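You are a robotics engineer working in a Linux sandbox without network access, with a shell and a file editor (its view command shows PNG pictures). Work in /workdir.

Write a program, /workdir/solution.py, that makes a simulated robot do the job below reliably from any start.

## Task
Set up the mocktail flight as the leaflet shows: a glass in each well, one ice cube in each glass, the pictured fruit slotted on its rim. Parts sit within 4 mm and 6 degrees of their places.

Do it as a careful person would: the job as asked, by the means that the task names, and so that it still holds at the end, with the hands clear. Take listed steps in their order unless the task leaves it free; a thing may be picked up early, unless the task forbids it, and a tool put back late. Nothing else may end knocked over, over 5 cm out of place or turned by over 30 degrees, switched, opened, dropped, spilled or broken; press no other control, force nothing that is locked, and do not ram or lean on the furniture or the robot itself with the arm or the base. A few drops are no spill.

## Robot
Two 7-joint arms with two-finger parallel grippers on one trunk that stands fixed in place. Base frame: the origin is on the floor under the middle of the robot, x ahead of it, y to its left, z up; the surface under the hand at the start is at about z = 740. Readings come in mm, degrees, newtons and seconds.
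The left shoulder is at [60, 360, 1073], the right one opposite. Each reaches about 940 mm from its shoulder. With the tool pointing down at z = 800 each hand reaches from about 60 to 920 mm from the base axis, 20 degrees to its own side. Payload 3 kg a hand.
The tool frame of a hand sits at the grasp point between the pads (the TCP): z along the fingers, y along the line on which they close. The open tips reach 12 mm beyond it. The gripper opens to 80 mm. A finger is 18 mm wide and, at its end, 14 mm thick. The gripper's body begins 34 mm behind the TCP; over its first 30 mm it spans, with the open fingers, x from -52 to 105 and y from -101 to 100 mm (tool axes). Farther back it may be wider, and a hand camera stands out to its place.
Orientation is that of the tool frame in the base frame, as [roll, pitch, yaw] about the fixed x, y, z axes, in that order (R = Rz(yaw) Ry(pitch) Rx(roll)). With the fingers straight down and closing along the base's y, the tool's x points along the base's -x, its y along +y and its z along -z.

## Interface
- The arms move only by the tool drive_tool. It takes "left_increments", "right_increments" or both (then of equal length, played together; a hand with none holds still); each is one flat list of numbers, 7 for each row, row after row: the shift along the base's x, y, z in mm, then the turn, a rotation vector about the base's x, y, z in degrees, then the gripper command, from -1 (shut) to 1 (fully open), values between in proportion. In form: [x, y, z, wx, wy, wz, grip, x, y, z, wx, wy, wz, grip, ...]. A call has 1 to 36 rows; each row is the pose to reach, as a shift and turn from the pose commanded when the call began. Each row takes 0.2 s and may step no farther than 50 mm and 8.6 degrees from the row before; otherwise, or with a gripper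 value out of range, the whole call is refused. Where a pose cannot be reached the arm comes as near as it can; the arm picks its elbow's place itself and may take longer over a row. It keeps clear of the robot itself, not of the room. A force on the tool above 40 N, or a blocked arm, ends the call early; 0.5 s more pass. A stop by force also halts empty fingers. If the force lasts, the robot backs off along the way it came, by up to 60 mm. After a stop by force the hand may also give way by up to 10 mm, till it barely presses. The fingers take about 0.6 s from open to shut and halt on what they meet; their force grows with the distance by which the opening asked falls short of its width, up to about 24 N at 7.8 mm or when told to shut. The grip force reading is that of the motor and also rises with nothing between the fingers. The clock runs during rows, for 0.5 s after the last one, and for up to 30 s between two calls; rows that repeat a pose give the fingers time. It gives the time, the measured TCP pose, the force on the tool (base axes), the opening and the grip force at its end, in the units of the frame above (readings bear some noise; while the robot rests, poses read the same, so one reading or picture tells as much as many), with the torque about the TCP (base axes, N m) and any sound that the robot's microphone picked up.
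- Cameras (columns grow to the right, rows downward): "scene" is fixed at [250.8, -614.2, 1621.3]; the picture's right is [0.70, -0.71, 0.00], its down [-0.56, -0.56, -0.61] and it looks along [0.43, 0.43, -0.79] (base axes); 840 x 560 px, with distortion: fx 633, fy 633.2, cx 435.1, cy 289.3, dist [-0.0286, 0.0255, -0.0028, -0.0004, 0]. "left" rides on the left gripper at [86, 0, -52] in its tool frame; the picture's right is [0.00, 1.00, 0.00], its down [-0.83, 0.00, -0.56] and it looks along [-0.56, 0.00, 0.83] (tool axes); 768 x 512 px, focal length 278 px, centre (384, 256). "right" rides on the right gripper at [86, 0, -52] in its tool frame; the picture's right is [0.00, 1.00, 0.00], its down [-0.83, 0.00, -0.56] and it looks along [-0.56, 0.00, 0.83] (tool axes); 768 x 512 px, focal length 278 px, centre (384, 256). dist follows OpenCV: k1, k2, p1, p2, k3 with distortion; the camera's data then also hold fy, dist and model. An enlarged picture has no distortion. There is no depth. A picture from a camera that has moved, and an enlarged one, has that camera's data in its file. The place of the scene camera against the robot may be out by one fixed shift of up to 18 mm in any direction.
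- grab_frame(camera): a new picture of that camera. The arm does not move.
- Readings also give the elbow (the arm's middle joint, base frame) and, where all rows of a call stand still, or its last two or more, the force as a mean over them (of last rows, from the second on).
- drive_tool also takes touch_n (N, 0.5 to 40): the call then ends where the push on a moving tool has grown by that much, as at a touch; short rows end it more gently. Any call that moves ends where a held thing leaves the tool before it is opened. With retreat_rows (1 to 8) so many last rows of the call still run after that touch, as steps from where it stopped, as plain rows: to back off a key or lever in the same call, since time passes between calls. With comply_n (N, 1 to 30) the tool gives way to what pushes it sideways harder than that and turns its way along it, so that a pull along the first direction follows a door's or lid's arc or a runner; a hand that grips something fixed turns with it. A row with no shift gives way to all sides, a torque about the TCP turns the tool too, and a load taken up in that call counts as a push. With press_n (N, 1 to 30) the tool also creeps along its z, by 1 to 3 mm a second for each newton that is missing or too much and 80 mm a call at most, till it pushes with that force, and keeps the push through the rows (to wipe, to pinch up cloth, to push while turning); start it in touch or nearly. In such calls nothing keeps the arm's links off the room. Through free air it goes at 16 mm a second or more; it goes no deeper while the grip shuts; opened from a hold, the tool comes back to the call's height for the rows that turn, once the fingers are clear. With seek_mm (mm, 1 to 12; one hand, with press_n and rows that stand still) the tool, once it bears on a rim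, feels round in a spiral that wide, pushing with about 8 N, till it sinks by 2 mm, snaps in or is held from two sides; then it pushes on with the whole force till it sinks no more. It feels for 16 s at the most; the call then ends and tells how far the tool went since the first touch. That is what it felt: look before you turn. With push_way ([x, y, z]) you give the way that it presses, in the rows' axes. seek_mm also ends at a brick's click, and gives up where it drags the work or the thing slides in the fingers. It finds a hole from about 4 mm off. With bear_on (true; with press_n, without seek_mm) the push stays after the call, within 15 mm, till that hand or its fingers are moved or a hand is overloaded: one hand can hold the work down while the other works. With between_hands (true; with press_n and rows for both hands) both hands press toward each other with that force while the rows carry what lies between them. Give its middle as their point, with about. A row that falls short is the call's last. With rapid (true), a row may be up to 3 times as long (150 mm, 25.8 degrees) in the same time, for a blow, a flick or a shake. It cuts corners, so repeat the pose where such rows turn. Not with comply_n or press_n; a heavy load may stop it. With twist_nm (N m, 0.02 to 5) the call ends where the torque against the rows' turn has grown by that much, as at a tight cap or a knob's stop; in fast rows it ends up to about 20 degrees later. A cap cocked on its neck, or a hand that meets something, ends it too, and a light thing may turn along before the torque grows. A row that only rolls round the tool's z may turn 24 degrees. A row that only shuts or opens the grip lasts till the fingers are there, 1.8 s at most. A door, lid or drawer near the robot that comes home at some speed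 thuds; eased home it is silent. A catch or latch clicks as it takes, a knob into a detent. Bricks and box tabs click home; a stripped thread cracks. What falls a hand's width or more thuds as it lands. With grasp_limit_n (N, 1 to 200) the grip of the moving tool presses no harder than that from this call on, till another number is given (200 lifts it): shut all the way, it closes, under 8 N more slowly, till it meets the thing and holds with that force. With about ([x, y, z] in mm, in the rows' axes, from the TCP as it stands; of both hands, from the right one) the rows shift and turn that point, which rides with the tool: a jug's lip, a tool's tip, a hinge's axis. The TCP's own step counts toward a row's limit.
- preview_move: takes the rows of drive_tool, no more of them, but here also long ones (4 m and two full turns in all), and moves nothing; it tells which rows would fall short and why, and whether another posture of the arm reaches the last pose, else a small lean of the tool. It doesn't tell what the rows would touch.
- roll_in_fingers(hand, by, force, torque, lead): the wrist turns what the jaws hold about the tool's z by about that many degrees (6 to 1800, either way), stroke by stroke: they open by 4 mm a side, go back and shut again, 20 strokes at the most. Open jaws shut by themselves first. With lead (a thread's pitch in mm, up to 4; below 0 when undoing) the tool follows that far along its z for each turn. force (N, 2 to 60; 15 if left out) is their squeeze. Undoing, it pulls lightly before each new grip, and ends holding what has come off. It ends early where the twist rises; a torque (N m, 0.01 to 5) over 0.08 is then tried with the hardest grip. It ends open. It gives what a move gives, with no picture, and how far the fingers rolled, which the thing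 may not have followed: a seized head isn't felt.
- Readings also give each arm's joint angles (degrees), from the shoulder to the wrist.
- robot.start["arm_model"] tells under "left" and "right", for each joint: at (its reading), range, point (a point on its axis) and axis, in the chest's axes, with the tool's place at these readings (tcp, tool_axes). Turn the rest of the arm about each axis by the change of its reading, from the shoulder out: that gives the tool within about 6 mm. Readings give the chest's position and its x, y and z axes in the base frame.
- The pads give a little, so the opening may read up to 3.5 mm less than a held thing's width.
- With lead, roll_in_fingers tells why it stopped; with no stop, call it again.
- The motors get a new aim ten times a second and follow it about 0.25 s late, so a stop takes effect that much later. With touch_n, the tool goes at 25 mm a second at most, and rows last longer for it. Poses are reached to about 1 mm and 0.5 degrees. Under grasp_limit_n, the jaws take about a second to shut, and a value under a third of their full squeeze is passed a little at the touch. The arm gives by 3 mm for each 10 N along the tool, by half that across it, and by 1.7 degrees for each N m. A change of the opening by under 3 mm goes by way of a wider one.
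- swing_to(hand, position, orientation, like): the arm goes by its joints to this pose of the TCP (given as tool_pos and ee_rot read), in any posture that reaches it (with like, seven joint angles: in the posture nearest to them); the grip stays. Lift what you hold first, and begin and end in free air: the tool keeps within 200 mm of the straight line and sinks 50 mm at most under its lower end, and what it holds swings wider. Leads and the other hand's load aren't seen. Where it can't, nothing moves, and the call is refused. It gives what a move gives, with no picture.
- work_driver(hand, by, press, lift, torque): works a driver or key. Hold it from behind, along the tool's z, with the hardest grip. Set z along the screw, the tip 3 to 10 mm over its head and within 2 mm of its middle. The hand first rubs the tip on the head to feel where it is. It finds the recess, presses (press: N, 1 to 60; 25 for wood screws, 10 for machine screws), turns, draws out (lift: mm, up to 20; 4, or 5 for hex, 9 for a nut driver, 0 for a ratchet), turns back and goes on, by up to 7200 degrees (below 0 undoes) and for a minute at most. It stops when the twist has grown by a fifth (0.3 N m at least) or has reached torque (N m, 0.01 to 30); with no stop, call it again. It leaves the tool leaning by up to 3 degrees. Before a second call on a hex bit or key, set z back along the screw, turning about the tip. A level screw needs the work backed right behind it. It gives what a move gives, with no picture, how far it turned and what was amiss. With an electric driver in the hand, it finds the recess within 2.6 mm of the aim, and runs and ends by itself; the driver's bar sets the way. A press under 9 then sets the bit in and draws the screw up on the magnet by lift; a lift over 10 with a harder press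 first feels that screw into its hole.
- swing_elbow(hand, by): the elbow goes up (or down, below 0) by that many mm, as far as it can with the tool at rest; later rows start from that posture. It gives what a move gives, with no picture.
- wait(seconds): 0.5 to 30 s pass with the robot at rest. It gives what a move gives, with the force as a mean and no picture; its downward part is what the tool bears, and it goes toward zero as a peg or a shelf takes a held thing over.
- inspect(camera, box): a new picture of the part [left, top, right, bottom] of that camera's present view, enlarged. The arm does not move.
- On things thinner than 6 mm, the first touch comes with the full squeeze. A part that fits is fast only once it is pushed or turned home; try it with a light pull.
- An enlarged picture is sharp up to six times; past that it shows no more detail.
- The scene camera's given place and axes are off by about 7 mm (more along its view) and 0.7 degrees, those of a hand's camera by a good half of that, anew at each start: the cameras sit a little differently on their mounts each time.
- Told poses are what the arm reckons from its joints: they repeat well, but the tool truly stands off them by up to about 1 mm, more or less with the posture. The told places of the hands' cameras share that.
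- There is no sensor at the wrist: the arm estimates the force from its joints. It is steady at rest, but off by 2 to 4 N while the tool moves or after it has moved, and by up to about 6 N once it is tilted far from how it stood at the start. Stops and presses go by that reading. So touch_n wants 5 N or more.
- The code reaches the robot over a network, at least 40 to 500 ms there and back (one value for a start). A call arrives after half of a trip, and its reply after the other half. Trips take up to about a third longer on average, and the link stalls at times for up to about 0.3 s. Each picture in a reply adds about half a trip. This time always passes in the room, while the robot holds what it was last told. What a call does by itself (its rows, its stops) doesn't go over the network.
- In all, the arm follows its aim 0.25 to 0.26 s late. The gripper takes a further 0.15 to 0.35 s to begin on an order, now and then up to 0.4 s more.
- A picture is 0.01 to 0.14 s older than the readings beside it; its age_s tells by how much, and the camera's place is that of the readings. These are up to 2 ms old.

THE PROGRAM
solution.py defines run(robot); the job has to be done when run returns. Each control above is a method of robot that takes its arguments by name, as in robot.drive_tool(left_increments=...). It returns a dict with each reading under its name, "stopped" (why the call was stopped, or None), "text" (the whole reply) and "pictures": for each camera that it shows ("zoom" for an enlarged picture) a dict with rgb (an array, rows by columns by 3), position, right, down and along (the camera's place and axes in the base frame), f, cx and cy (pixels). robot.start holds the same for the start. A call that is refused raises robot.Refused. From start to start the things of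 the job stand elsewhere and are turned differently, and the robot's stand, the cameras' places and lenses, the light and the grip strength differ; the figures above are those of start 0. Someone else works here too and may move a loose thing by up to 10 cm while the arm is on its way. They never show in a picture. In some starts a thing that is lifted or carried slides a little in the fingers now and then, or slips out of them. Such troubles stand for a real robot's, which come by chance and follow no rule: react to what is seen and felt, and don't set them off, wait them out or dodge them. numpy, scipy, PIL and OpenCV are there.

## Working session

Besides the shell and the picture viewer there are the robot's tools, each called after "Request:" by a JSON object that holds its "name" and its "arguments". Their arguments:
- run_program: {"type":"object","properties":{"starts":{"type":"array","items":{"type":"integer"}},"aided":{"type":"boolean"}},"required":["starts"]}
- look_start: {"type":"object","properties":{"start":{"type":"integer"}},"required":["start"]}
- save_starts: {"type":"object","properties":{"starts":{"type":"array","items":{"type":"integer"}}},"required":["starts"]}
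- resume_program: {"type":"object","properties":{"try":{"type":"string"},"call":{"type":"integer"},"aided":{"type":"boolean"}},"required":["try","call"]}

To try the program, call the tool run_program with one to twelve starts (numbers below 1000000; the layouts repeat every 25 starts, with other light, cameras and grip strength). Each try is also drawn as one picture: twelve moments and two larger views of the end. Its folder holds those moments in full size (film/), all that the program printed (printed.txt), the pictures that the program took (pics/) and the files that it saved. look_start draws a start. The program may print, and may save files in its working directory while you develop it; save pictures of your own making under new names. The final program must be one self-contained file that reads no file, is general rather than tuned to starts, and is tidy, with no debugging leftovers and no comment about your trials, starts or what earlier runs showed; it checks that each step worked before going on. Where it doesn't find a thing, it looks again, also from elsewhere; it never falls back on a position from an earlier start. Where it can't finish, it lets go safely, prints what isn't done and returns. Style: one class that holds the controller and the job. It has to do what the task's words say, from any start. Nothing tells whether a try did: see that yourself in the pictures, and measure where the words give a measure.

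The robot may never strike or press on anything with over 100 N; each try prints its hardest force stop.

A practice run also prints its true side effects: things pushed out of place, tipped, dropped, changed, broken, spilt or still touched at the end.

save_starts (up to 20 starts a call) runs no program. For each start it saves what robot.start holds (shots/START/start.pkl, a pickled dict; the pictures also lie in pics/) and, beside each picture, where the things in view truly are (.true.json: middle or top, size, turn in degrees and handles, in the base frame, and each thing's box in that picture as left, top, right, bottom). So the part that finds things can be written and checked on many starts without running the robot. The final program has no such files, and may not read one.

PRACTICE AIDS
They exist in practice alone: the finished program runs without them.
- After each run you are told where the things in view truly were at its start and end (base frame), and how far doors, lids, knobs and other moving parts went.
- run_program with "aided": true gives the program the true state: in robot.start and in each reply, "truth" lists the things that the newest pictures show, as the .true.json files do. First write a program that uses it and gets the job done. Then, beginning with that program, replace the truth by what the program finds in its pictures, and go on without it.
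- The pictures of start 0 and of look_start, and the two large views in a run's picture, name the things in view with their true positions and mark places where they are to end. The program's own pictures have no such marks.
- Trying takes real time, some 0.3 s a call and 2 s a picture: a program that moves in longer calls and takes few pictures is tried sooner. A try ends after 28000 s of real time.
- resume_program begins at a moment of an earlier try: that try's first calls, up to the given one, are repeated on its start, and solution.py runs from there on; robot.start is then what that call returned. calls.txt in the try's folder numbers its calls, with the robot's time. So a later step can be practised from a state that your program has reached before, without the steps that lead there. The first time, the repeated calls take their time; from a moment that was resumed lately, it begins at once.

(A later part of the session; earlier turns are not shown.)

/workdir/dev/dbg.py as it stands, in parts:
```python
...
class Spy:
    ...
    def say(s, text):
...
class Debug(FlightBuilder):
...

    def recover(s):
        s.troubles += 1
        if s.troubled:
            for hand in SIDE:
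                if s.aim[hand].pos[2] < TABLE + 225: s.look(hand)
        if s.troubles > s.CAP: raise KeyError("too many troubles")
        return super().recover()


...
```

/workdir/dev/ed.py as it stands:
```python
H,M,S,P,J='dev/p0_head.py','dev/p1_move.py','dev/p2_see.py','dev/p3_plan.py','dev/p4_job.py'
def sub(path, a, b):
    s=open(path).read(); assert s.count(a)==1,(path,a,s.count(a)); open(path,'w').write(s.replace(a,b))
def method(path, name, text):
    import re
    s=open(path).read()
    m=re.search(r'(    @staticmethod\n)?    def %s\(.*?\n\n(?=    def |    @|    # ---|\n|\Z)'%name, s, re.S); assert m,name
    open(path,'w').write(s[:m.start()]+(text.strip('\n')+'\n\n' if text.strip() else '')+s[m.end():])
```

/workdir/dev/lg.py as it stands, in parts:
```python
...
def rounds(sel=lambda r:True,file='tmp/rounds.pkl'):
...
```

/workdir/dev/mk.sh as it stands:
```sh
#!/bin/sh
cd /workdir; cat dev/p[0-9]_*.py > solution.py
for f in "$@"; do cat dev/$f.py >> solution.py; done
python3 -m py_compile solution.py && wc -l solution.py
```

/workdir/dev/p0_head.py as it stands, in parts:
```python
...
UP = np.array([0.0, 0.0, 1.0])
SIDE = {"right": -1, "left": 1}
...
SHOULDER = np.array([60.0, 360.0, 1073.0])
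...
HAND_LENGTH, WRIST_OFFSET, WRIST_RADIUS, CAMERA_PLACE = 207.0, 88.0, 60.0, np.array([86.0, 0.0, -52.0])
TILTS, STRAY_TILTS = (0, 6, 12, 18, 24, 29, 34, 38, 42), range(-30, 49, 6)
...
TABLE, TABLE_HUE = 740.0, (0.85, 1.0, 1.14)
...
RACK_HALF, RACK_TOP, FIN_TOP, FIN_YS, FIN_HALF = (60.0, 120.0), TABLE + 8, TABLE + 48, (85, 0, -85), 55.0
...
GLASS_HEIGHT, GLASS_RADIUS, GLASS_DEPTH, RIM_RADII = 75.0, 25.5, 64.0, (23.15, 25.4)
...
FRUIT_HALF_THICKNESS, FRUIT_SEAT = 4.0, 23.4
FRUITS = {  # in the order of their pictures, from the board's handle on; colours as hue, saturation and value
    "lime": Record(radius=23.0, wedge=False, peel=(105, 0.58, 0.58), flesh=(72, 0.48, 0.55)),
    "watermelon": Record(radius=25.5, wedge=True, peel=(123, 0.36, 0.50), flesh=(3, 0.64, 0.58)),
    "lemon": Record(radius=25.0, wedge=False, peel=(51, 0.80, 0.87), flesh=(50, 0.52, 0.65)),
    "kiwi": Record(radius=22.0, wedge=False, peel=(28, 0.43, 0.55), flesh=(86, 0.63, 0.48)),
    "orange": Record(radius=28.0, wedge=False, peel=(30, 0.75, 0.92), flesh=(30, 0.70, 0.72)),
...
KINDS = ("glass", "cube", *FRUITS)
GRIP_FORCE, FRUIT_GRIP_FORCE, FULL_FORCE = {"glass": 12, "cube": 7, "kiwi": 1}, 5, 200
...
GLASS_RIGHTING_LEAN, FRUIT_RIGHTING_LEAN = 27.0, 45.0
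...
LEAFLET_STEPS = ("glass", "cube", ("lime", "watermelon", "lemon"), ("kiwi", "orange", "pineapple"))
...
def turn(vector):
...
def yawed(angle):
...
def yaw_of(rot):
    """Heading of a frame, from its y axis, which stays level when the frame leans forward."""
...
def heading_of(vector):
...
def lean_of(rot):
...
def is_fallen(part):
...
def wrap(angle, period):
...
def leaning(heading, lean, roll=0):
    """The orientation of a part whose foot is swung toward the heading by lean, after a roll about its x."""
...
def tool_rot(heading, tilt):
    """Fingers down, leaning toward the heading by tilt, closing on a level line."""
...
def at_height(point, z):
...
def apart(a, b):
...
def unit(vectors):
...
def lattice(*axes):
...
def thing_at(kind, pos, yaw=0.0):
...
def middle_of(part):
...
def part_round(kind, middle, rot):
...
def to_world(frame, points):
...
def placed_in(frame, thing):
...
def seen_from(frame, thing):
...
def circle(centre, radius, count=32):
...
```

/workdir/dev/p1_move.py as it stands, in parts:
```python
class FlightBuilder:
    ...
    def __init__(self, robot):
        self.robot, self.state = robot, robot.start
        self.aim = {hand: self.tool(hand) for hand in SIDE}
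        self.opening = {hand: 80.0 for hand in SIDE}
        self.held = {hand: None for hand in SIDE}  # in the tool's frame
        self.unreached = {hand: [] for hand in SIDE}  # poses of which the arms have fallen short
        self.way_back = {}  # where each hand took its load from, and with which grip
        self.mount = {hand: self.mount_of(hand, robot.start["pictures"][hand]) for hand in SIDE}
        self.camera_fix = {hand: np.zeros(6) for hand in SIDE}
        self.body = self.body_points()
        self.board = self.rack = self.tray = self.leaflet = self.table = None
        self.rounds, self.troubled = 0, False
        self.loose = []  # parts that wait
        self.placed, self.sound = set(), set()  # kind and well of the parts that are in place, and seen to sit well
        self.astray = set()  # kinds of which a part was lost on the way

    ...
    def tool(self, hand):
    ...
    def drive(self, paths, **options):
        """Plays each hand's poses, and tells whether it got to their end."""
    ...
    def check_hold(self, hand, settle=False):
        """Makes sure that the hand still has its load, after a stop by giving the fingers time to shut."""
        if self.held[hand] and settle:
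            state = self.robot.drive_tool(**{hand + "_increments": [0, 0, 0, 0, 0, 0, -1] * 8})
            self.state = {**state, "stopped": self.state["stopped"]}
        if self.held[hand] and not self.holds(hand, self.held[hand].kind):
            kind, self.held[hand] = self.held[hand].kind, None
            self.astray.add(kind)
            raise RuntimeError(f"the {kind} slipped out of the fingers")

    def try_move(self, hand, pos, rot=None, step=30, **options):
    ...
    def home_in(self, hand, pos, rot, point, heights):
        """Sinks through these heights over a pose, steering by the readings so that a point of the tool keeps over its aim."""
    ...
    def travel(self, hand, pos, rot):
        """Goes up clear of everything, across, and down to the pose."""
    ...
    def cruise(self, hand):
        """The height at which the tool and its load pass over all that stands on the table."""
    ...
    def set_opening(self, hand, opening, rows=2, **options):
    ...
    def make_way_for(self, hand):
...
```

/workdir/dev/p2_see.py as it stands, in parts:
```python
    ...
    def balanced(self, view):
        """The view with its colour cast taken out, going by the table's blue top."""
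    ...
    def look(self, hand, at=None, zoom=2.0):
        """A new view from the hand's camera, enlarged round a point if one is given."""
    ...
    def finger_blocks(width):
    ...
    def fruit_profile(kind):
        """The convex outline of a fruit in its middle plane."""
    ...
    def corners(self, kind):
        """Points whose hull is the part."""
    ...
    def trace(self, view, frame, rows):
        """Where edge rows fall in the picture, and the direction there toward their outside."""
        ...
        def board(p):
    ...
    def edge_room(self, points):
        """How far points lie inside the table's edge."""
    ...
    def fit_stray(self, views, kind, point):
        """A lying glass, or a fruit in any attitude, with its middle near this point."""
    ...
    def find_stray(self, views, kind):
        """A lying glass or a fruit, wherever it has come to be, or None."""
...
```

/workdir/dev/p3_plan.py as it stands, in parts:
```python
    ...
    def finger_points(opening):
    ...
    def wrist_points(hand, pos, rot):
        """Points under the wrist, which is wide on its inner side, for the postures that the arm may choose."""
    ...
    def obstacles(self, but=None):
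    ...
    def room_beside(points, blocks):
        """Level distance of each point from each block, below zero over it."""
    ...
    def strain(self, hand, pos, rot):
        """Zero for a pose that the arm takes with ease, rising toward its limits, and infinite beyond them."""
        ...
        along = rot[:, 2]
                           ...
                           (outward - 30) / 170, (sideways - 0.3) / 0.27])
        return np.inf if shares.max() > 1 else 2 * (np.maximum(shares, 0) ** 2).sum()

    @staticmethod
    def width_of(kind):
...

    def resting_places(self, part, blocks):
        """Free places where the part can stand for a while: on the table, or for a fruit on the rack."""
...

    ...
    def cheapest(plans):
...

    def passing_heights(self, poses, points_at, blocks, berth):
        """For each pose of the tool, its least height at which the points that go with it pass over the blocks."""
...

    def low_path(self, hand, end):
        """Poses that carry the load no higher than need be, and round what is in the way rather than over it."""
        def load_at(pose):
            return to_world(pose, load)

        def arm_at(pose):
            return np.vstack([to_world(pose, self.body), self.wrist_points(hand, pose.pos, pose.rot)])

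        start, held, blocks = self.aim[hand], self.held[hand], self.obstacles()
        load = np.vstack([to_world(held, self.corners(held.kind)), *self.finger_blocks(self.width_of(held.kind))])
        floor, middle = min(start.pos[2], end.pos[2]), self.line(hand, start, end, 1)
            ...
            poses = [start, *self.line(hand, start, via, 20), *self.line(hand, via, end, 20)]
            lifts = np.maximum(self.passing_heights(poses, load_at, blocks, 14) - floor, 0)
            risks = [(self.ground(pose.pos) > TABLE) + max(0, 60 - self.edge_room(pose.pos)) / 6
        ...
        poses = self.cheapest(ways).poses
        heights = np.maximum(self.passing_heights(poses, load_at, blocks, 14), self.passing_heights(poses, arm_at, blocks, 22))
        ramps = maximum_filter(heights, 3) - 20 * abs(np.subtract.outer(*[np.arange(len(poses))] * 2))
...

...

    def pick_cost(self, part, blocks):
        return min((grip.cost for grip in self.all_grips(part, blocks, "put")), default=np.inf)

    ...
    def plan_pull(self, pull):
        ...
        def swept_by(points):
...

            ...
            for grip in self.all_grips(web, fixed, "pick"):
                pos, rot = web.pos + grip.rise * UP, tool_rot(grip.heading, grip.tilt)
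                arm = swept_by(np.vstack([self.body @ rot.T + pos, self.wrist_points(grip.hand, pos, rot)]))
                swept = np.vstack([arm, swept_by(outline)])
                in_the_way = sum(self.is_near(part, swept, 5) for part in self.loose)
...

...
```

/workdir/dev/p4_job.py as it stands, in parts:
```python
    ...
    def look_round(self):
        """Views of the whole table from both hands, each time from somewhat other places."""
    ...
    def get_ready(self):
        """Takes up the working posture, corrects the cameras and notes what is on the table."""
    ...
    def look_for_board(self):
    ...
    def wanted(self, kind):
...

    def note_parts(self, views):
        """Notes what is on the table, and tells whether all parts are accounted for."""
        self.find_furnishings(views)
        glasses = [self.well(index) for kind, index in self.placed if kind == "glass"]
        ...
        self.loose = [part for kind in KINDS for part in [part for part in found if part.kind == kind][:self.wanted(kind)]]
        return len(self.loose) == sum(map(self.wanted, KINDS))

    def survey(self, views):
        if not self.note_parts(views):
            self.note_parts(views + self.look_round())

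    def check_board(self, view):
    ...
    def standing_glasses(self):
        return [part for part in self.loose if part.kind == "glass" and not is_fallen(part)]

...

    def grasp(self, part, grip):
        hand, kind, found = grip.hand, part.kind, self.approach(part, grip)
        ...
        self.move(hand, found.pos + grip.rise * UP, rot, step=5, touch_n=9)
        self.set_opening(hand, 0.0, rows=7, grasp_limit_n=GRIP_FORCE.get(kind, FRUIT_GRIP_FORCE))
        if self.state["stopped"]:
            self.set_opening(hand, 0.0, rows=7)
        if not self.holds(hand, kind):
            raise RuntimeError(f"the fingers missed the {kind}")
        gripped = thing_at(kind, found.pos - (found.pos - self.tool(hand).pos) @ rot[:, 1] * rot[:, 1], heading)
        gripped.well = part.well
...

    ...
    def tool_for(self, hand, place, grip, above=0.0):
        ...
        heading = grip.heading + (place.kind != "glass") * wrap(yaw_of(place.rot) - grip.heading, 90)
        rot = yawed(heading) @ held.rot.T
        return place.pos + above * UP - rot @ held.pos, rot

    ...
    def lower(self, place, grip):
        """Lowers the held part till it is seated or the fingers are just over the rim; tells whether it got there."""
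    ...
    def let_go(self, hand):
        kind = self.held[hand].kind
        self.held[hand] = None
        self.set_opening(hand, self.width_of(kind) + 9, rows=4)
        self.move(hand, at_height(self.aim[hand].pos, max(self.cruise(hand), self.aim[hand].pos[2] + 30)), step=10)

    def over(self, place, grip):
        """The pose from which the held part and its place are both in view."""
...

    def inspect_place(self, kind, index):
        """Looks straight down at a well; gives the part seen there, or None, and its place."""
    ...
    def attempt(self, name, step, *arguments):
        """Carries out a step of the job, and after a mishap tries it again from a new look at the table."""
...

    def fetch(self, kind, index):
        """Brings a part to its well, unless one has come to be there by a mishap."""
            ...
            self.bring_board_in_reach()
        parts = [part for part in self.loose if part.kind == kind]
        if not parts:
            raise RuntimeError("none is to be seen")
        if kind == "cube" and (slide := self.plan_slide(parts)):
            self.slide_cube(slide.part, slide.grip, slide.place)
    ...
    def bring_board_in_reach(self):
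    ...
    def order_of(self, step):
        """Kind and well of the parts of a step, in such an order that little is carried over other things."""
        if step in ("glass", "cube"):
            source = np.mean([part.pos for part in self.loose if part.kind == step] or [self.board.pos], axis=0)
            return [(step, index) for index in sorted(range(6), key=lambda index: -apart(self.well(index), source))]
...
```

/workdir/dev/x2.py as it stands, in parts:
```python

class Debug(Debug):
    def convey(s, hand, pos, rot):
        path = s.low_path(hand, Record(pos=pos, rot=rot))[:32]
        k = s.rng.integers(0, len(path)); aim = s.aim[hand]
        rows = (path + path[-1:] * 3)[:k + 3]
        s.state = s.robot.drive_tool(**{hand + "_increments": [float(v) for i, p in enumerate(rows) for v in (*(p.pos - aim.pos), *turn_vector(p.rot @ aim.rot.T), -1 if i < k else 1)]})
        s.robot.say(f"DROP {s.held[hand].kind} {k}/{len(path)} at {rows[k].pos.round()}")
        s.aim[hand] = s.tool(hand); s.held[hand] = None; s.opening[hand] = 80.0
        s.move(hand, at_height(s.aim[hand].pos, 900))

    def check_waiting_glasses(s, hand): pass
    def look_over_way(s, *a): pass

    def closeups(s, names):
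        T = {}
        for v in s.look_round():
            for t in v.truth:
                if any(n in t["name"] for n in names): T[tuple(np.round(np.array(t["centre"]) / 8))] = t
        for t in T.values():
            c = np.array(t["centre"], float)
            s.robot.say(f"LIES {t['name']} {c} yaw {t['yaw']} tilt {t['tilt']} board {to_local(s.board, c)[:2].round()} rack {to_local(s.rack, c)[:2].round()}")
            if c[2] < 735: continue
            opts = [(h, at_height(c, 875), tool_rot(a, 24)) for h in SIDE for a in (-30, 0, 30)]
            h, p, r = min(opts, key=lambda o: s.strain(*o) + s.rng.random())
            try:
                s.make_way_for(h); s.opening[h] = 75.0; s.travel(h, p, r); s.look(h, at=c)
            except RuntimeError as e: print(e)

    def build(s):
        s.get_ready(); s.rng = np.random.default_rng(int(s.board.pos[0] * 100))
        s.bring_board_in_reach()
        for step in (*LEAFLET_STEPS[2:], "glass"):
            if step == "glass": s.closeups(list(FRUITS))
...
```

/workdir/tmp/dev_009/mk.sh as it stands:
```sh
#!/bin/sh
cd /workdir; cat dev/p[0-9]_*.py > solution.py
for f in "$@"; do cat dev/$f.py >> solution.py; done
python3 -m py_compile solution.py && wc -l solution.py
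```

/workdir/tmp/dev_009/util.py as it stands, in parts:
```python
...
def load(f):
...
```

```bash
cd /workdir && cat > tmp/e.py <<'E'
exec(open('dev/ed.py').read())
method(P,'passing_heights','''
    def lift_over(self, points, blocks, berth):
        """How far the points have to rise to be over all blocks that they come this near."""
        return (blocks[:, 6] - points[:, 2:])[self.room_beside(points, blocks) < berth].max(initial=-np.inf)

    def arm_points(self, hand, pose):
        return np.vstack([to_world(pose, self.body), self.wrist_points(hand, pose.pos, pose.rot)])
''')
sub(P,'''        def load_at(pose):
            return to_world(pose, load)

        def arm_at(pose):
            return np.vstack([to_world(pose, self.body), self.wrist_points(hand, pose.pos, pose.rot)])

''','''        def height_for_load(pose):
            return pose.pos[2] + 12 + self.lift_over(to_world(pose, load), blocks, 14)

        def height_for_arm(pose):
            return pose.pos[2] + 12 + self.lift_over(self.arm_points(hand, pose), blocks, 22)

''')
sub(P,'np.maximum(self.passing_heights(poses, load_at, blocks, 14) - floor, 0)','np.array([max(height_for_load(pose) - floor, 0) for pose in poses])')
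sub(P,'np.maximum(self.passing_heights(poses, load_at, blocks, 14), self.passing_heights(poses, arm_at, blocks, 22))','[max(height_for_load(pose), height_for_arm(pose)) for pose in poses]')
sub(P,'self.finger_blocks(self.width_of(held.kind))','self.finger_blocks(self.span[hand])')
sub(P,'''                pos, rot = web.pos + grip.rise * UP, tool_rot(grip.heading, grip.tilt)
                arm = swept_by(np.vstack([self.body @ rot.T + pos, self.wrist_points(grip.hand, pos, rot)]))
''','''                pose = Record(pos=web.pos + grip.rise * UP, rot=tool_rot(grip.heading, grip.tilt))
                arm = swept_by(self.arm_points(grip.hand, pose))
''')
sub(P,'''    def pick_cost(''','''    def strain_round(self, hand, pose):
        """The strain at a pose and on the way down to it."""
        return max(self.strain(hand, pos, pose.rot) for pos in (pose.pos, at_height(pose.pos, TABLE + 150)))

    def least_lift(self, hand, pose, opening, blocks, berth):
        """How far the hand has to rise from a pose so as to touch nothing."""
        points = np.vstack([to_world(pose, self.finger_points(opening)) - UP, self.arm_points(hand, pose) - 5 * UP])
        return max(self.lift_over(points, blocks, berth), TABLE - points[:, 2].min())

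    def holds_on_stray(self, part):
        """Heading, point of contact, width, drawback and the part as it is then held, for a part that lies any way."""
        normal = part.rot[:, 0]
        flat = part.kind == "glass" or abs(normal[2]) > 0.985
        facing = heading_of(part.rot[:, 2] if flat else normal)
        if part.kind == "glass":
            for twist, (down, drawback) in product((0, 180), ((14, 0), (38, 2))):
                yield facing + twist, to_world(part, -down * UP), 2 * GLASS_RADIUS, drawback, part
            return
        outline = to_world(part, self.fruit_profile(part.kind))
        for twist in range(0, 360, 180 if not flat else 90 if FRUITS[part.kind].wedge else 36):
            across = outline @ yawed(facing + twist)[:, 1]
            a, b = outline[[across.argmin(), across.argmax()]]
            if np.linalg.norm(a - b) < np.hypot(np.ptp(across), 14):
                yield facing + twist, (a + b) / 2, np.ptp(across), 0, part
        top = outline[outline[:, 2].argmax()]
        top = top + 11 * unit(middle_of(part) - top)
        raised = turn(np.degrees(np.arcsin(normal[2])) * yawed(facing)[:, 1])
        pinched = Record(kind=part.kind, pos=top + raised @ (part.pos - top), rot=raised @ part.rot)
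        for twist in (-90, 90) if abs(normal[2]) < 0.7 else ():
            yield facing + twist, top, 2 * FRUIT_HALF_THICKNESS, 1, pinched

    def stray_grips(self, part, blocks):
        """The poses in which a hand has room and reach to take a stray part, the cheapest first."""
        grips = []
        for (heading, point, width, drawback, held), tilt, hand in product(self.holds_on_stray(part), STRAY_TILTS, SIDE):
            rot, opening = tool_rot(heading, tilt), max(width + 12, 26)
            pose = Record(pos=point - rot @ [-np.clip(tilt / 4, -5, 5), 0, 8.5], rot=rot)
            cost = drawback + self.strain_round(hand, pose)
            if cost == np.inf:
                continue
            lift, wary_lift = (max(self.least_lift(hand, pose, opening, blocks, berth), -5) for berth in (2.5, 8))
            pose.pos[2] += lift
            held = seen_from(pose, held)
            if lift < (5 if part.kind == "glass" else 2) and to_world(held, self.corners(part.kind))[:, 2].min() > -31:
                cost += (lift + 5) / 3 + 3 * (wary_lift > lift + 1)
                grips.append(Record(hand=hand, pose=pose, tilt=tilt, width=width, opening=opening, held=held, cost=cost))
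        return sorted(grips, key=lambda grip: grip.cost)

    def best_move(self, moves, blocks):
        """Of moves that are given as grip, place and drawback, the cheapest one that the hand has room and reach for."""
        best = Record(cost=np.inf)
        for grip, place, drawback in sorted(moves, key=lambda move: move[0].cost + move[2]):
            rot, cost = place.rot @ grip.held.rot.T, grip.cost + drawback
            if cost >= best.cost:
                break
            pose = Record(pos=place.pos - rot @ grip.held.pos, rot=rot)
            cost += self.strain_round(grip.hand, pose)
            if cost < best.cost and self.least_lift(grip.hand, pose, grip.opening, blocks, 7) < 1.5:
                best = Record(grip=grip, place=place, cost=cost)
        return best

    def resting(self, kind, spot, rot):
        """A part in this attitude with its middle over a spot, touching the table."""
        part = part_round(kind, spot, rot)
        part.pos[2] = TABLE - (self.corners(kind) @ rot[2]).min()
        return part

    def plan_righting(self, grips, beds, blocks):
        """The move that turns a stray part nearly upright and sets it down: a glass on a bed, a fruit on a fin."""
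        moves = []
        for grip, tilt in product(grips, STRAY_TILTS):
            kind, rot = grip.held.kind, tool_rot(0, tilt) @ grip.held.rot
            lean = lean_of(rot)
            if kind == "glass" and lean < GLASS_RIGHTING_LEAN:
                moves += [(grip, self.resting(kind, bed, yawed(heading) @ rot), (lean / 12) ** 2 + rank)
                          for rank, bed in enumerate(beds) for heading in range(-48, 49, 12)]
            elif kind in FRUITS and lean < FRUIT_RIGHTING_LEAN and abs(rot[2, 1]) < 0.1:
                for fin, half_turn in product(self.free_fins(kind), (0, 180)):
                    turned = yawed(yaw_of(fin.rot) + half_turn - yaw_of(rot)) @ rot
                    pos = fin.pos + FRUIT_HALF_THICKNESS * abs(rot[2, 0]) * UP
                    moves.append((grip, Record(kind=kind, pos=pos, rot=turned, well=None), (lean / 22) ** 2 + 20 * abs(rot[2, 1])))
        return self.best_move(moves, blocks)

    def plan_laying(self, grips, beds, blocks):
        """The move that lays a stray part on a bed, or lets it tip over there, such that it can then be righted."""
        moves = []
        for foot in range(0, 360, 30):
            lying = self.resting(grips[0].held.kind, beds[0], leaning(foot, 90))
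            onward = self.plan_righting(self.stray_grips(lying, blocks), beds, blocks).cost
            for grip, (tip, swing) in product(grips, ((0, 0), (-24, 0), (24, 0), (0, -22), (0, 22))):
                rot = tool_rot(0, grip.tilt + tip) @ turn([swing, 0, 0]) @ grip.held.rot
                normal = rot[:, 0] * np.sign(rot[2, 0])
                flat = lying.kind == "glass" or abs(grip.pose.rot[2] @ grip.held.rot[:, 0]) > 0.3
                if flat == (tip == swing == 0) and (flat or normal[2] > 0.3) and grip.tilt + tip in STRAY_TILTS:
                    fall = 0 if lying.kind == "glass" else np.degrees(np.arccos(min(normal[2], 1)))
                    fallen = turn(fall * unit(np.cross(normal, UP))) @ rot
                    place = self.resting(lying.kind, beds[0], yawed(foot - heading_of(-fallen[:, 2])) @ rot)
                    moves.append((grip, place, onward + abs(swing) / 10))
        return self.best_move(moves, blocks)

    def plan_stray(self, part):
        blocks = self.obstacles(but=part)
        grips, beds = self.stray_grips(part, blocks), self.free_spots(blocks, 50, 130)[:3]
        if not (grips and beds):
            raise RuntimeError(f"no hand has room and reach for the stray {part.kind}")
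        move = self.plan_righting(grips, beds, blocks)
        return move if move.cost < np.inf else self.cheapest([self.plan_laying(grips, beds, blocks)])

    def pick_cost(''')
method(P,'resting_places','''
    def free_fins(self, kind):
        places = [thing_at(kind, at_height(to_world(self.rack, [x, y, 0]), FIN_TOP), yaw_of(self.rack.rot))
                  for x in (-36, -18, 0, 18, 36) for y in FIN_YS if self.rack]
        return [place for place in places if all(apart(place.pos, other.pos) > 30 for other in self.loose if other.kind != kind)]

    def free_spots(self, blocks, least, ample):
        """Spots on the table with room round them, best in the middle between the arms."""
        spots = lattice(range(560, 821, 15), range(-330, 331, 15), (TABLE,))
        room = self.room_beside(spots, blocks).min(1)
        merit = np.minimum(room, ample) - 0.25 * abs(spots[:, 1]) - 0.1 * abs(spots[:, 0] - 690)
        chosen = []
        for k in np.argsort(-merit):
            if room[k] > least and self.edge_room(spots[k]) > least + 20 and all(apart(spots[k], spot) > 44 for spot in chosen):
                chosen.append(spots[k])
        return chosen

    def resting_places(self, part, blocks):
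        """Free places where the part can stand for a while: on the table, or for a fruit on the rack."""
        if part.kind in FRUITS:
            return self.free_fins(part.kind)
        half = self.width_of(part.kind) / 2
        spots = self.free_spots(blocks, half + 16, half + 55)[:14]
        return [thing_at(part.kind, spot - UP * self.corners(part.kind)[:, 2].min()) for spot in spots]
''')
# moving
sub(M,'''        self.held = {hand: None for hand in SIDE}  # in the tool's frame
''','''        self.held = {hand: None for hand in SIDE}  # in the tool's frame
        self.span = {}  # how wide each load is between the fingers
''')
method(M,'holds','''
    def holds(self, hand):
        return min(0.72 * self.span[hand], self.span[hand] - 4) < self.state[hand + "_grip_width"] < self.span[hand] + 1.5
''')
sub(M,'not self.holds(hand, self.held[hand].kind)','not self.holds(hand)')
sub(J,'''        self.set_opening(hand, 0.0, rows=7, grasp_limit_n=GRIP_FORCE.get(kind, FRUIT_GRIP_FORCE))
        if self.state["stopped"]:
            self.set_opening(hand, 0.0, rows=7)
        if not self.holds(hand, kind):
            raise RuntimeError(f"the fingers missed the {kind}")
''','''        self.shut_on(hand, kind, self.width_of(kind))
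''')
sub(J,'''    def grasp(self''','''    def shut_on(self, hand, kind, width):
        self.span[hand] = width
        self.set_opening(hand, 0.0, rows=7, grasp_limit_n=GRIP_FORCE.get(kind, FRUIT_GRIP_FORCE))
        if self.state["stopped"]:
            self.set_opening(hand, 0.0, rows=7)
        if not self.holds(hand):
            raise RuntimeError(f"the fingers missed the {kind}")

    def grasp(self''')
sub(J,'''        kind = self.held[hand].kind
        self.held[hand] = None
        self.set_opening(hand, self.width_of(kind) + 9, rows=4)
''','''        self.held[hand] = None
        self.set_opening(hand, max(self.span[hand] + 9, 24), rows=4)
''')
sub(J,'rot = yawed(heading) @ held.rot.T','rot = yawed(heading - yaw_of(place.rot)) @ place.rot @ held.rot.T')
sub(J,'''        return len(self.loose) == sum(map(self.wanted, KINDS))

    def survey(self, views):
        if not self.note_parts(views):
            self.note_parts(views + self.look_round())
''','''
    def missing(self):
        return [kind for kind in KINDS if len(self.waiting(kind)) < self.wanted(kind)]

    def survey(self, views):
        self.note_parts(views)
        if self.missing():
            views = views + self.look_round()
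            self.note_parts(views)
        for kind in self.missing():
            self.astray.add(kind)
            if kind != "cube" and (stray := self.find_stray(views, kind)):
                self.loose.append(stray)

    def examine(self, part):
        """Looks closely at a stray part from all sides, and notes how it lies."""
        middle, views = middle_of(part), []
        hand = min(SIDE, key=lambda hand: apart(SHOULDER * [1, SIDE[hand], 1], middle))
        self.make_way_for(hand)
        self.opening[hand] = 80.0
        for eye in circle(middle, 110, 4):
            rots = [tool_rot(0, tilt) for tilt in TILTS if tilt < 25 or eye[0] < middle[0] + 50]
            poses = [(at_height(eye - rot @ CAMERA_PLACE, self.cruise(hand) + 10), rot) for rot in rots[::-1]]
            pose = min(poses, key=lambda pose: self.strain(hand, *pose))
            if self.strain(hand, *pose) < np.inf:
                self.travel(hand, *pose)
                views.append(self.look(hand, at=middle))
        self.loose = [other for other in self.loose if other is not part]
        found = self.find_stray(views, part.kind) if views else None
        if not found:
            raise RuntimeError(f"the {part.kind} is not where it was")
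        self.loose.append(found if is_fallen(found) else thing_at(found.kind, found.pos, yaw_of(found.rot)))
''')
sub(J,'''        """Notes what is on the table, and tells whether all parts are accounted for."""
''','')
sub(J,'''    def note_parts(''','''    def waiting(self, kind):
        return [part for part in self.loose if part.kind == kind]

    def note_parts(''')
sub(J,'[part for part in self.loose if part.kind == "glass" and not is_fallen(part)]','[glass for glass in self.waiting("glass") if not is_fallen(glass)]')
sub(J,'''    def inspect_place(''','''    def shift_stray(self, move):
        """Takes a stray part as it lies, turns it and sets it down."""
        grip, place = move.grip, move.place
        hand, pose = grip.hand, grip.pose
        self.make_way_for(hand)
        self.opening[hand] = grip.opening
        self.travel(hand, pose.pos + 45 * UP, pose.rot)
        self.home_in(hand, pose.pos, pose.rot, np.zeros(3), (36, 34, 32))
        self.try_move(hand, at_height(self.aim[hand].pos, pose.pos[2]), step=4, touch_n=7)
        self.shut_on(hand, place.kind, grip.width)
        origin = Record(**vars(placed_in(pose, grip.held)), well=None)
        self.held[hand] = seen_from(self.tool(hand), origin)
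        self.way_back[hand] = origin, Record(hand=hand, heading=yaw_of(origin.rot))
        put = Record(hand=hand, heading=yaw_of(place.rot))
        pos, rot = self.over(place, put)
        self.move(hand, at_height(pose.pos, max(pose.pos[2] + 36, pos[2])), step=8)
        self.convey(hand, pos, rot)
        if not self.lower(place, put):
            raise RuntimeError("it does not go down into its place")
        self.let_go(hand)

    def inspect_place(''')
sub(J,'''        parts = [part for part in self.loose if part.kind == kind]
        if not parts:
            raise RuntimeError("none is to be seen")
''','''        parts = self.ready(kind)
''')
sub(J,'''    def fetch(''','''    def ready(self, kind):
        """The waiting parts of a kind that can be taken in the usual way. If there is none, a stray one is stood up."""
        for _ in range(4):
            if not self.waiting(kind):
                raise RuntimeError("none is to be seen")
            if kind in self.astray and (kind in FRUITS or all(map(is_fallen, self.waiting(kind)))):
                self.examine(self.waiting(kind)[0])
            parts = [part for part in self.waiting(kind) if not is_fallen(part)]
            if parts and (kind not in FRUITS or self.grips(parts[0], self.obstacles(but=parts[0]), "pick")):
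                return parts
            self.shift_stray(self.plan_stray(self.waiting(kind)[0]))
            self.survey(self.look_for_board())
        raise RuntimeError("it cannot be stood up")

    def fetch(''')
sub(J,'[part.pos for part in self.loose if part.kind == step]','[part.pos for part in self.waiting(step)]')
E
python3 tmp/e.py; cat > tmp/q.py <<'E'
exec(open('dev/lg.py').read())
cache=pickle.load(open('tmp/loose.pkl','rb'))
def show(m):
    g=m.grip; R=m.place.rot@g.held.rot.T
    return f"{g.hand} h{yaw_of(g.pose.rot)+180:.0f} t{g.tilt} w{g.width:.0f} c{g.cost:.1f} -> {m.place.pos.round()} h{wrap(yaw_of(R)+180,360):.0f} t{np.degrees(np.arcsin(R[2,0])):.0f} lean{lean_of(m.place.rot):.0f} cost{m.cost:.1f}"
for r,f,V in rounds(lambda r:r['run']>'02',file='tmp/strays.pkl'):
    V=[f.balanced(v) for v in V]; vars(f).update(cache[(r['run'],r['n'])])
    for t in r['truth']:
        kind=next((k for k in ('glass',*FRUITS) if k in t['name']),None)
        if not kind or (kind=='glass' and t['tilt']<20) or (t['centre'][2] in (785,782,824,821) and t['tilt']<5): continue
        if kind!='glass' and 150<r['n']<200: continue
        if kind!='glass': f.loose=[p for p in f.loose if p.kind in FRUITS]; f.placed|={('glass',i) for i in range(6)}
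        s=f.fit_stray(V,kind,np.array(t['centre'],float)); t0=time.time()
        if t['tilt']==0: s=part_round(kind,middle_of(s),yawed(heading_of(s.rot[:,0])))
        try: txt=show(f.plan_stray(s))
        except RuntimeError as e: txt=str(e)
        print(r['run'][9:],kind[:4],t['centre'],round(lean_of(s.rot)),len(f.grips(s,f.obstacles(),'pick'))*(t['tilt']==0),txt,'%.0fs'%(time.time()-t0))
E
OMP_NUM_THREADS=1 python3 tmp/q.py
```

```text
16 lime [707.0, -3.0, 763.0] 0 10 right h2 t0 w46 c0.0 -> [ 598. -105.  788.] h-0 t0 lean0 cost0.0 0s
16 wate [727.0, 10.0, 764.0] 0 16 right h4 t24 w51 c0.0 -> [ 598. -105.  788.] h-0 t24 lean0 cost0.0 0s
16 lemo [653.0, -231.0, 777.0] 0 0 right h270 t12 w8 c4.4 -> [ 669. -275.  788.] h-90 t12 lean0 cost4.7 0s
16 kiwi [762.0, -88.0, 762.0] 0 6 right h5 t18 w44 c0.0 -> [ 598. -105.  788.] h-0 t18 lean0 cost0.0 0s
16 oran [594.0, -230.0, 756.0] 57 0 right h234 t6 w56 c3.8 -> [ 598. -105.  790.] h-2 t-24 lean27 cost6.3 0s
18 wate [695.0, -144.0, 764.0] 0 17 right h359 t0 w51 c0.0 -> [ 596. -294.  788.] h0 t0 lean0 cost0.0 0s
18 lemo [738.0, -241.0, 765.0] 0 7 right h359 t24 w50 c0.0 -> [ 596. -294.  788.] h0 t24 lean0 cost0.0 0s
18 kiwi [648.0, -251.0, 774.0] 161 0 right h268 t18 w8 c1.4 -> [651.  -0. 759.] h39 t18 lean151 cost8.2 8s
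18 oran [690.0, -346.0, 780.0] 0 0 right h269 t12 w8 c1.3 -> [ 596. -379.  788.] h-90 t12 lean0 cost1.5 0s
18 glas [742.0, -11.0, 765.0] 89 0 right h20 t48 w51 c0.9 -> [643.   3. 818.] h-24 t-30 lean11 cost2.1 1s
18 glas [831.0, -147.0, 787.0] 91 0 right h349 t12 w51 c2.0 -> [669. -32. 766.] h-60 t12 lean91 cost4.8 3s
18 glas [748.0, -98.0, 767.0] 81 0 left h105 t-12 w51 c1.4 -> [663.   0. 819.] h0 t48 lean21 cost4.6 0s
20 lime [851.0, 199.0, 775.0] 57 0 no hand has room and reach for the stray lime 0s
20 wate [853.0, 119.0, 775.0] 22 0 no hand has room and reach for the stray watermelon 0s
20 kiwi [659.0, -186.0, 774.0] 0 0 right h268 t0 w8 c1.4 -> [ 661. -329.  788.] h-92 t0 lean0 cost1.7 0s
20 oran [706.0, -295.0, 768.0] 0 0 right h294 t12 w8 c1.1 -> [ 661. -329.  788.] h-92 t12 lean0 cost1.4 0s
20 glas [911.0, 273.0, 768.0] 83 0 left h356 t24 w51 c3.3 -> [622. 109. 773.] h30 t24 lean83 cost5.5 4s
20 glas [801.0, 219.0, 787.0] 90 0 left h130 t-30 w51 c3.8 -> [598.  92. 818.] h12 t48 lean12 cost5.6 0s
5 lime [697.0, 104.0, 744.0] 92 0 left h152 t0 w46 c3.5 -> [608.  45. 745.] h-36 t0 lean92 cost7.3 10s
5 wate [719.0, -62.0, 764.0] 0 16 right h360 t42 w51 c0.0 -> [ 690. -127.  788.] h-1 t42 lean0 cost0.0 0s
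5 lemo [767.0, -14.0, 765.0] 91 0 right h20 t42 w50 c5.2 -> [604.  48. 744.] h12 t42 lean91 cost10.0 10s
5 oran [752.0, -269.0, 789.0] 0 9 right h360 t24 w56 c0.0 -> [ 618. -126.  788.] h-1 t24 lean0 cost0.0 0s
16 glas [805, 550, 765] 93 0 left h91 t6 w51 c0.1 -> [669.  92. 766.] h60 t6 lean93 cost2.7 4s
133 glas [684.0, 62.0, 766.0] 86 0 right h287 t-30 w51 c1.3 -> [640.   0. 818.] h0 t48 lean8 cost2.0 1s
133 glas [756.0, -61.0, 765.0] 90 0 no hand has room and reach for the stray glass 1s
133 glas [747.0, 3.0, 768.0] 84 0 no hand has room and reach for the stray glass 1s
146 pine [711, 127, 744] 91 0 left h135 t0 w48 c3.4 -> [666. 153. 744.] h-30 t-0 lean91 cost6.7 4s<string>:1209: RuntimeWarning: invalid value encountered in arcsin
```

```bash
cd /workdir && cat > tmp/e.py <<'E'
exec(open('dev/ed.py').read())
sub(P,'''        return np.inf if shares.max() > 1 else 2 * (np.maximum(shares, 0) ** 2).sum()
''','''        misses = sum(apart(pos, pose.pos) < 40 and np.trace(rot.T @ pose.rot) > 2.95 for pose in self.unreached[hand])
        return np.inf if shares.max() > 1 else 2 * (np.maximum(shares, 0) ** 2).sum() + 8 * misses
''')
sub(P,'''        for twist in range(0, 360, 180 if not flat else 90 if FRUITS[part.kind].wedge else 36):''','''        for twist in range(0, 360, 180 if not flat else 15 if FRUITS[part.kind].wedge else 36):''')
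sub(P,'''                yield facing + twist, (a + b) / 2, np.ptp(across), 0, part''','''                yield facing + twist, (a + b) / 2, np.ptp(across), 2 * (np.linalg.norm(a - b) - np.ptp(across)), part''')
sub(P,'''        grips = []
        for (heading, point, width, drawback, held), tilt, hand in product(self.holds_on_stray(part), STRAY_TILTS, SIDE):
            rot, opening = tool_rot(heading, tilt), max(width + 12, 26)
            pose = Record(pos=point - rot @ [-np.clip(tilt / 4, -5, 5), 0, 8.5], rot=rot)
            cost = drawback + self.strain_round(hand, pose)
''','''        grips, rolls = [], (0, -16, 16, -26, 26, -34, 34) if part.kind == "glass" else (0,)
        for hold, tilt, roll, hand in product(self.holds_on_stray(part), STRAY_TILTS, rolls, SIDE):
            heading, point, width, drawback, held = hold
            rot, opening = turn(roll * part.rot[:, 2]) @ tool_rot(heading, tilt), max(width + 12, 26)
            pose = Record(pos=point - rot @ [-np.clip(tilt / 4, -5, 5), 0, 8.5], rot=rot)
            cost = drawback + abs(roll) / 8 + self.strain_round(hand, pose)
''')
sub(P,'np.arcsin(normal[2])','np.arctan2(normal[2], np.hypot(*normal[:2]))')
method(J,'survey','''
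    def note_strays(self, views, kinds):
        for kind in self.missing():
            if kind in kinds and kind != "cube" and (stray := self.find_stray(views, kind)):
                self.loose.append(stray)
                self.astray.add(kind)

    def survey(self, views):
        self.note_parts(views)
        self.note_strays(views, self.astray)
        if self.missing():
            views = views + self.look_round()
            self.note_parts(views)
            self.note_strays(views, KINDS)
''')
sub(J,'''    def shift_stray(self, move):''','''    def shift_stray(self, part):''')
sub(J,'''        grip, place = move.grip, move.place
        hand, pose = grip.hand, grip.pose
''','''        move = self.plan_stray(part)
        grip, place, hand, pose = move.grip, move.place, move.grip.hand, move.grip.pose
''')
sub(J,'''        self.held[hand] = seen_from(self.tool(hand), origin)
''','''        self.held[hand] = seen_from(self.tool(hand), origin)
        self.forget(part)
''')
sub(J,'''            raise RuntimeError("it does not go down into its place")
        self.let_go(hand)
''','''            raise RuntimeError("it does not go down into its place")
        self.let_go(hand)
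        if place.kind == "glass" and lean_of(place.rot) < GLASS_RIGHTING_LEAN:
            place = thing_at("glass", at_height(to_world(place, -GLASS_HEIGHT * UP), TABLE + GLASS_HEIGHT))
        self.loose.append(place)
''')
s=open(J).read(); s=s.replace('self.loose = [other for other in self.loose if other is not part]','self.forget(part)'); open(J,'w').write(s)
sub(J,'''    def note_parts(''','''    def forget(self, part):
        self.loose = [other for other in self.loose if other is not part]

    def note_parts(''')
sub(J,'''            self.shift_stray(self.plan_stray(self.waiting(kind)[0]))
            self.survey(self.look_for_board())
''','''            self.shift_stray(self.waiting(kind)[0])
''')
sub('dev/dbg.py','''    def recover(s):''','''    def find_stray(s, views, kind):
        r = super().find_stray(views, kind); by = sys._getframe(1).f_code.co_name
        text = f"{s.robot.n} STRAY {by} {kind} {len(views)}"
        if r:
            text += f" q{r.quality:.2f} {middle_of(r).round(1)} lean{lean_of(r.rot):.0f} foot{heading_of(-r.rot[:, 2]):.0f} nz{r.rot[2, 0]:.2f}"
            T = [t for v in views for t in getattr(v, "truth", None) or [] if kind in t["name"]]
            if T:
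                t = min(T, key=lambda t: apart(t["centre"], middle_of(r))); text += f" ERR{(middle_of(r) - t['centre']).round(1)} tilt{t['tilt']} yaw{t['yaw']}"
        s.robot.say(text)
        return r

    def plan_stray(s, part):
        m = super().plan_stray(part); g = m.grip; R = m.place.rot @ g.held.rot.T
        s.robot.say(f"{s.robot.n} STRAY move {g.hand} h{wrap(yaw_of(g.pose.rot)+180,360):.0f} t{g.tilt} r{np.degrees(g.pose.rot[2,1]):.0f} z{g.pose.pos[2]:.0f} w{g.width:.0f} c{g.cost:.1f} -> {m.place.pos.round()} h{wrap(yaw_of(R)+180,360):.0f} t{np.degrees(np.arcsin(R[2,0])):.0f} lean{lean_of(m.place.rot):.0f} cost{m.cost:.1f}")
        return m

    def recover(s):''')
open('dev/x3.py','w').write('''

class Debug(Debug):
    CAP = 30
    dropping = False

    def convey(s, hand, pos, rot):
        if not s.dropping: return super().convey(hand, pos, rot)
        s.dropping = False; kind = s.held[hand].kind
        path = s.low_path(hand, Record(pos=pos, rot=rot))
        path = path[:max(2, int(len(path) * s.rng.uniform(0.15, 0.85)))]
        s.drive({hand: path}); aim = s.aim[hand]
        a = s.rng.uniform(0, 360); size = 32 if kind == "glass" else s.rng.choice([0, 14, 14])
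        s.try_move(hand, aim.pos + 15 * UP, turn(yawed(a)[:, 0] * size) @ aim.rot)
        s.robot.say(f"{s.robot.n} DROP {kind} at {s.aim[hand].pos.round()} {size}")
        s.held[hand] = None; s.set_opening(hand, 70, rows=4); s.astray.add(kind)
        raise RuntimeError("dropped")

    def fetch(s, kind, index):
        s.dropping = (kind, index) in s.todo; s.todo.discard((kind, index))
        return super().fetch(kind, index)

    def build(s):
        s.get_ready(); s.rng = np.random.default_rng(int(s.board.pos[0] * 100))
        s.bring_board_in_reach(); order = s.order_of("glass")
        s.todo = {order[2], order[4]} | {(k, i) for i, k in enumerate(FRUITS)}
        for step in ("glass", *LEAFLET_STEPS[2:]):
            for kind, index in s.order_of(step):
                if kind == "glass" or ("glass", index) in s.placed:
                    s.attempt(f"{kind} {index + 1}", s.serve, kind, index)
        print("missing", [(k, i) for i, f in enumerate(FRUITS) for k in ("glass", f) if (k, i) not in s.sound])
''')
E
python3 tmp/e.py; sed -i "s/lambda r:r\['run'\]>'02'/lambda r:r['run']>'03'/" tmp/q.py; OMP_NUM_THREADS=1 python3 tmp/q.py; sh dev/mk.sh dbg x3
```

```text
133 glas [684.0, 62.0, 766.0] 86 0 right h287 t-30 w51 c1.3 -> [640.   0. 818.] h0 t48 lean8 cost2.0 2s
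133 glas [756.0, -61.0, 765.0] 90 0 right h258 t-24 w51 c5.4 -> [647.   0. 819.] h0 t48 lean18 cost8.0 1s
133 glas [747.0, 3.0, 768.0] 84 0 right h273 t-12 w51 c4.2 -> [650.   0. 818.] h0 t48 lean24 cost8.3 1s
146 pine [711, 127, 744] 91 0 left h90 t0 w54 c3.3 -> [664. 153. 744.] h-15 t-0 lean91 cost7.1 18s
2047 solution.py
```

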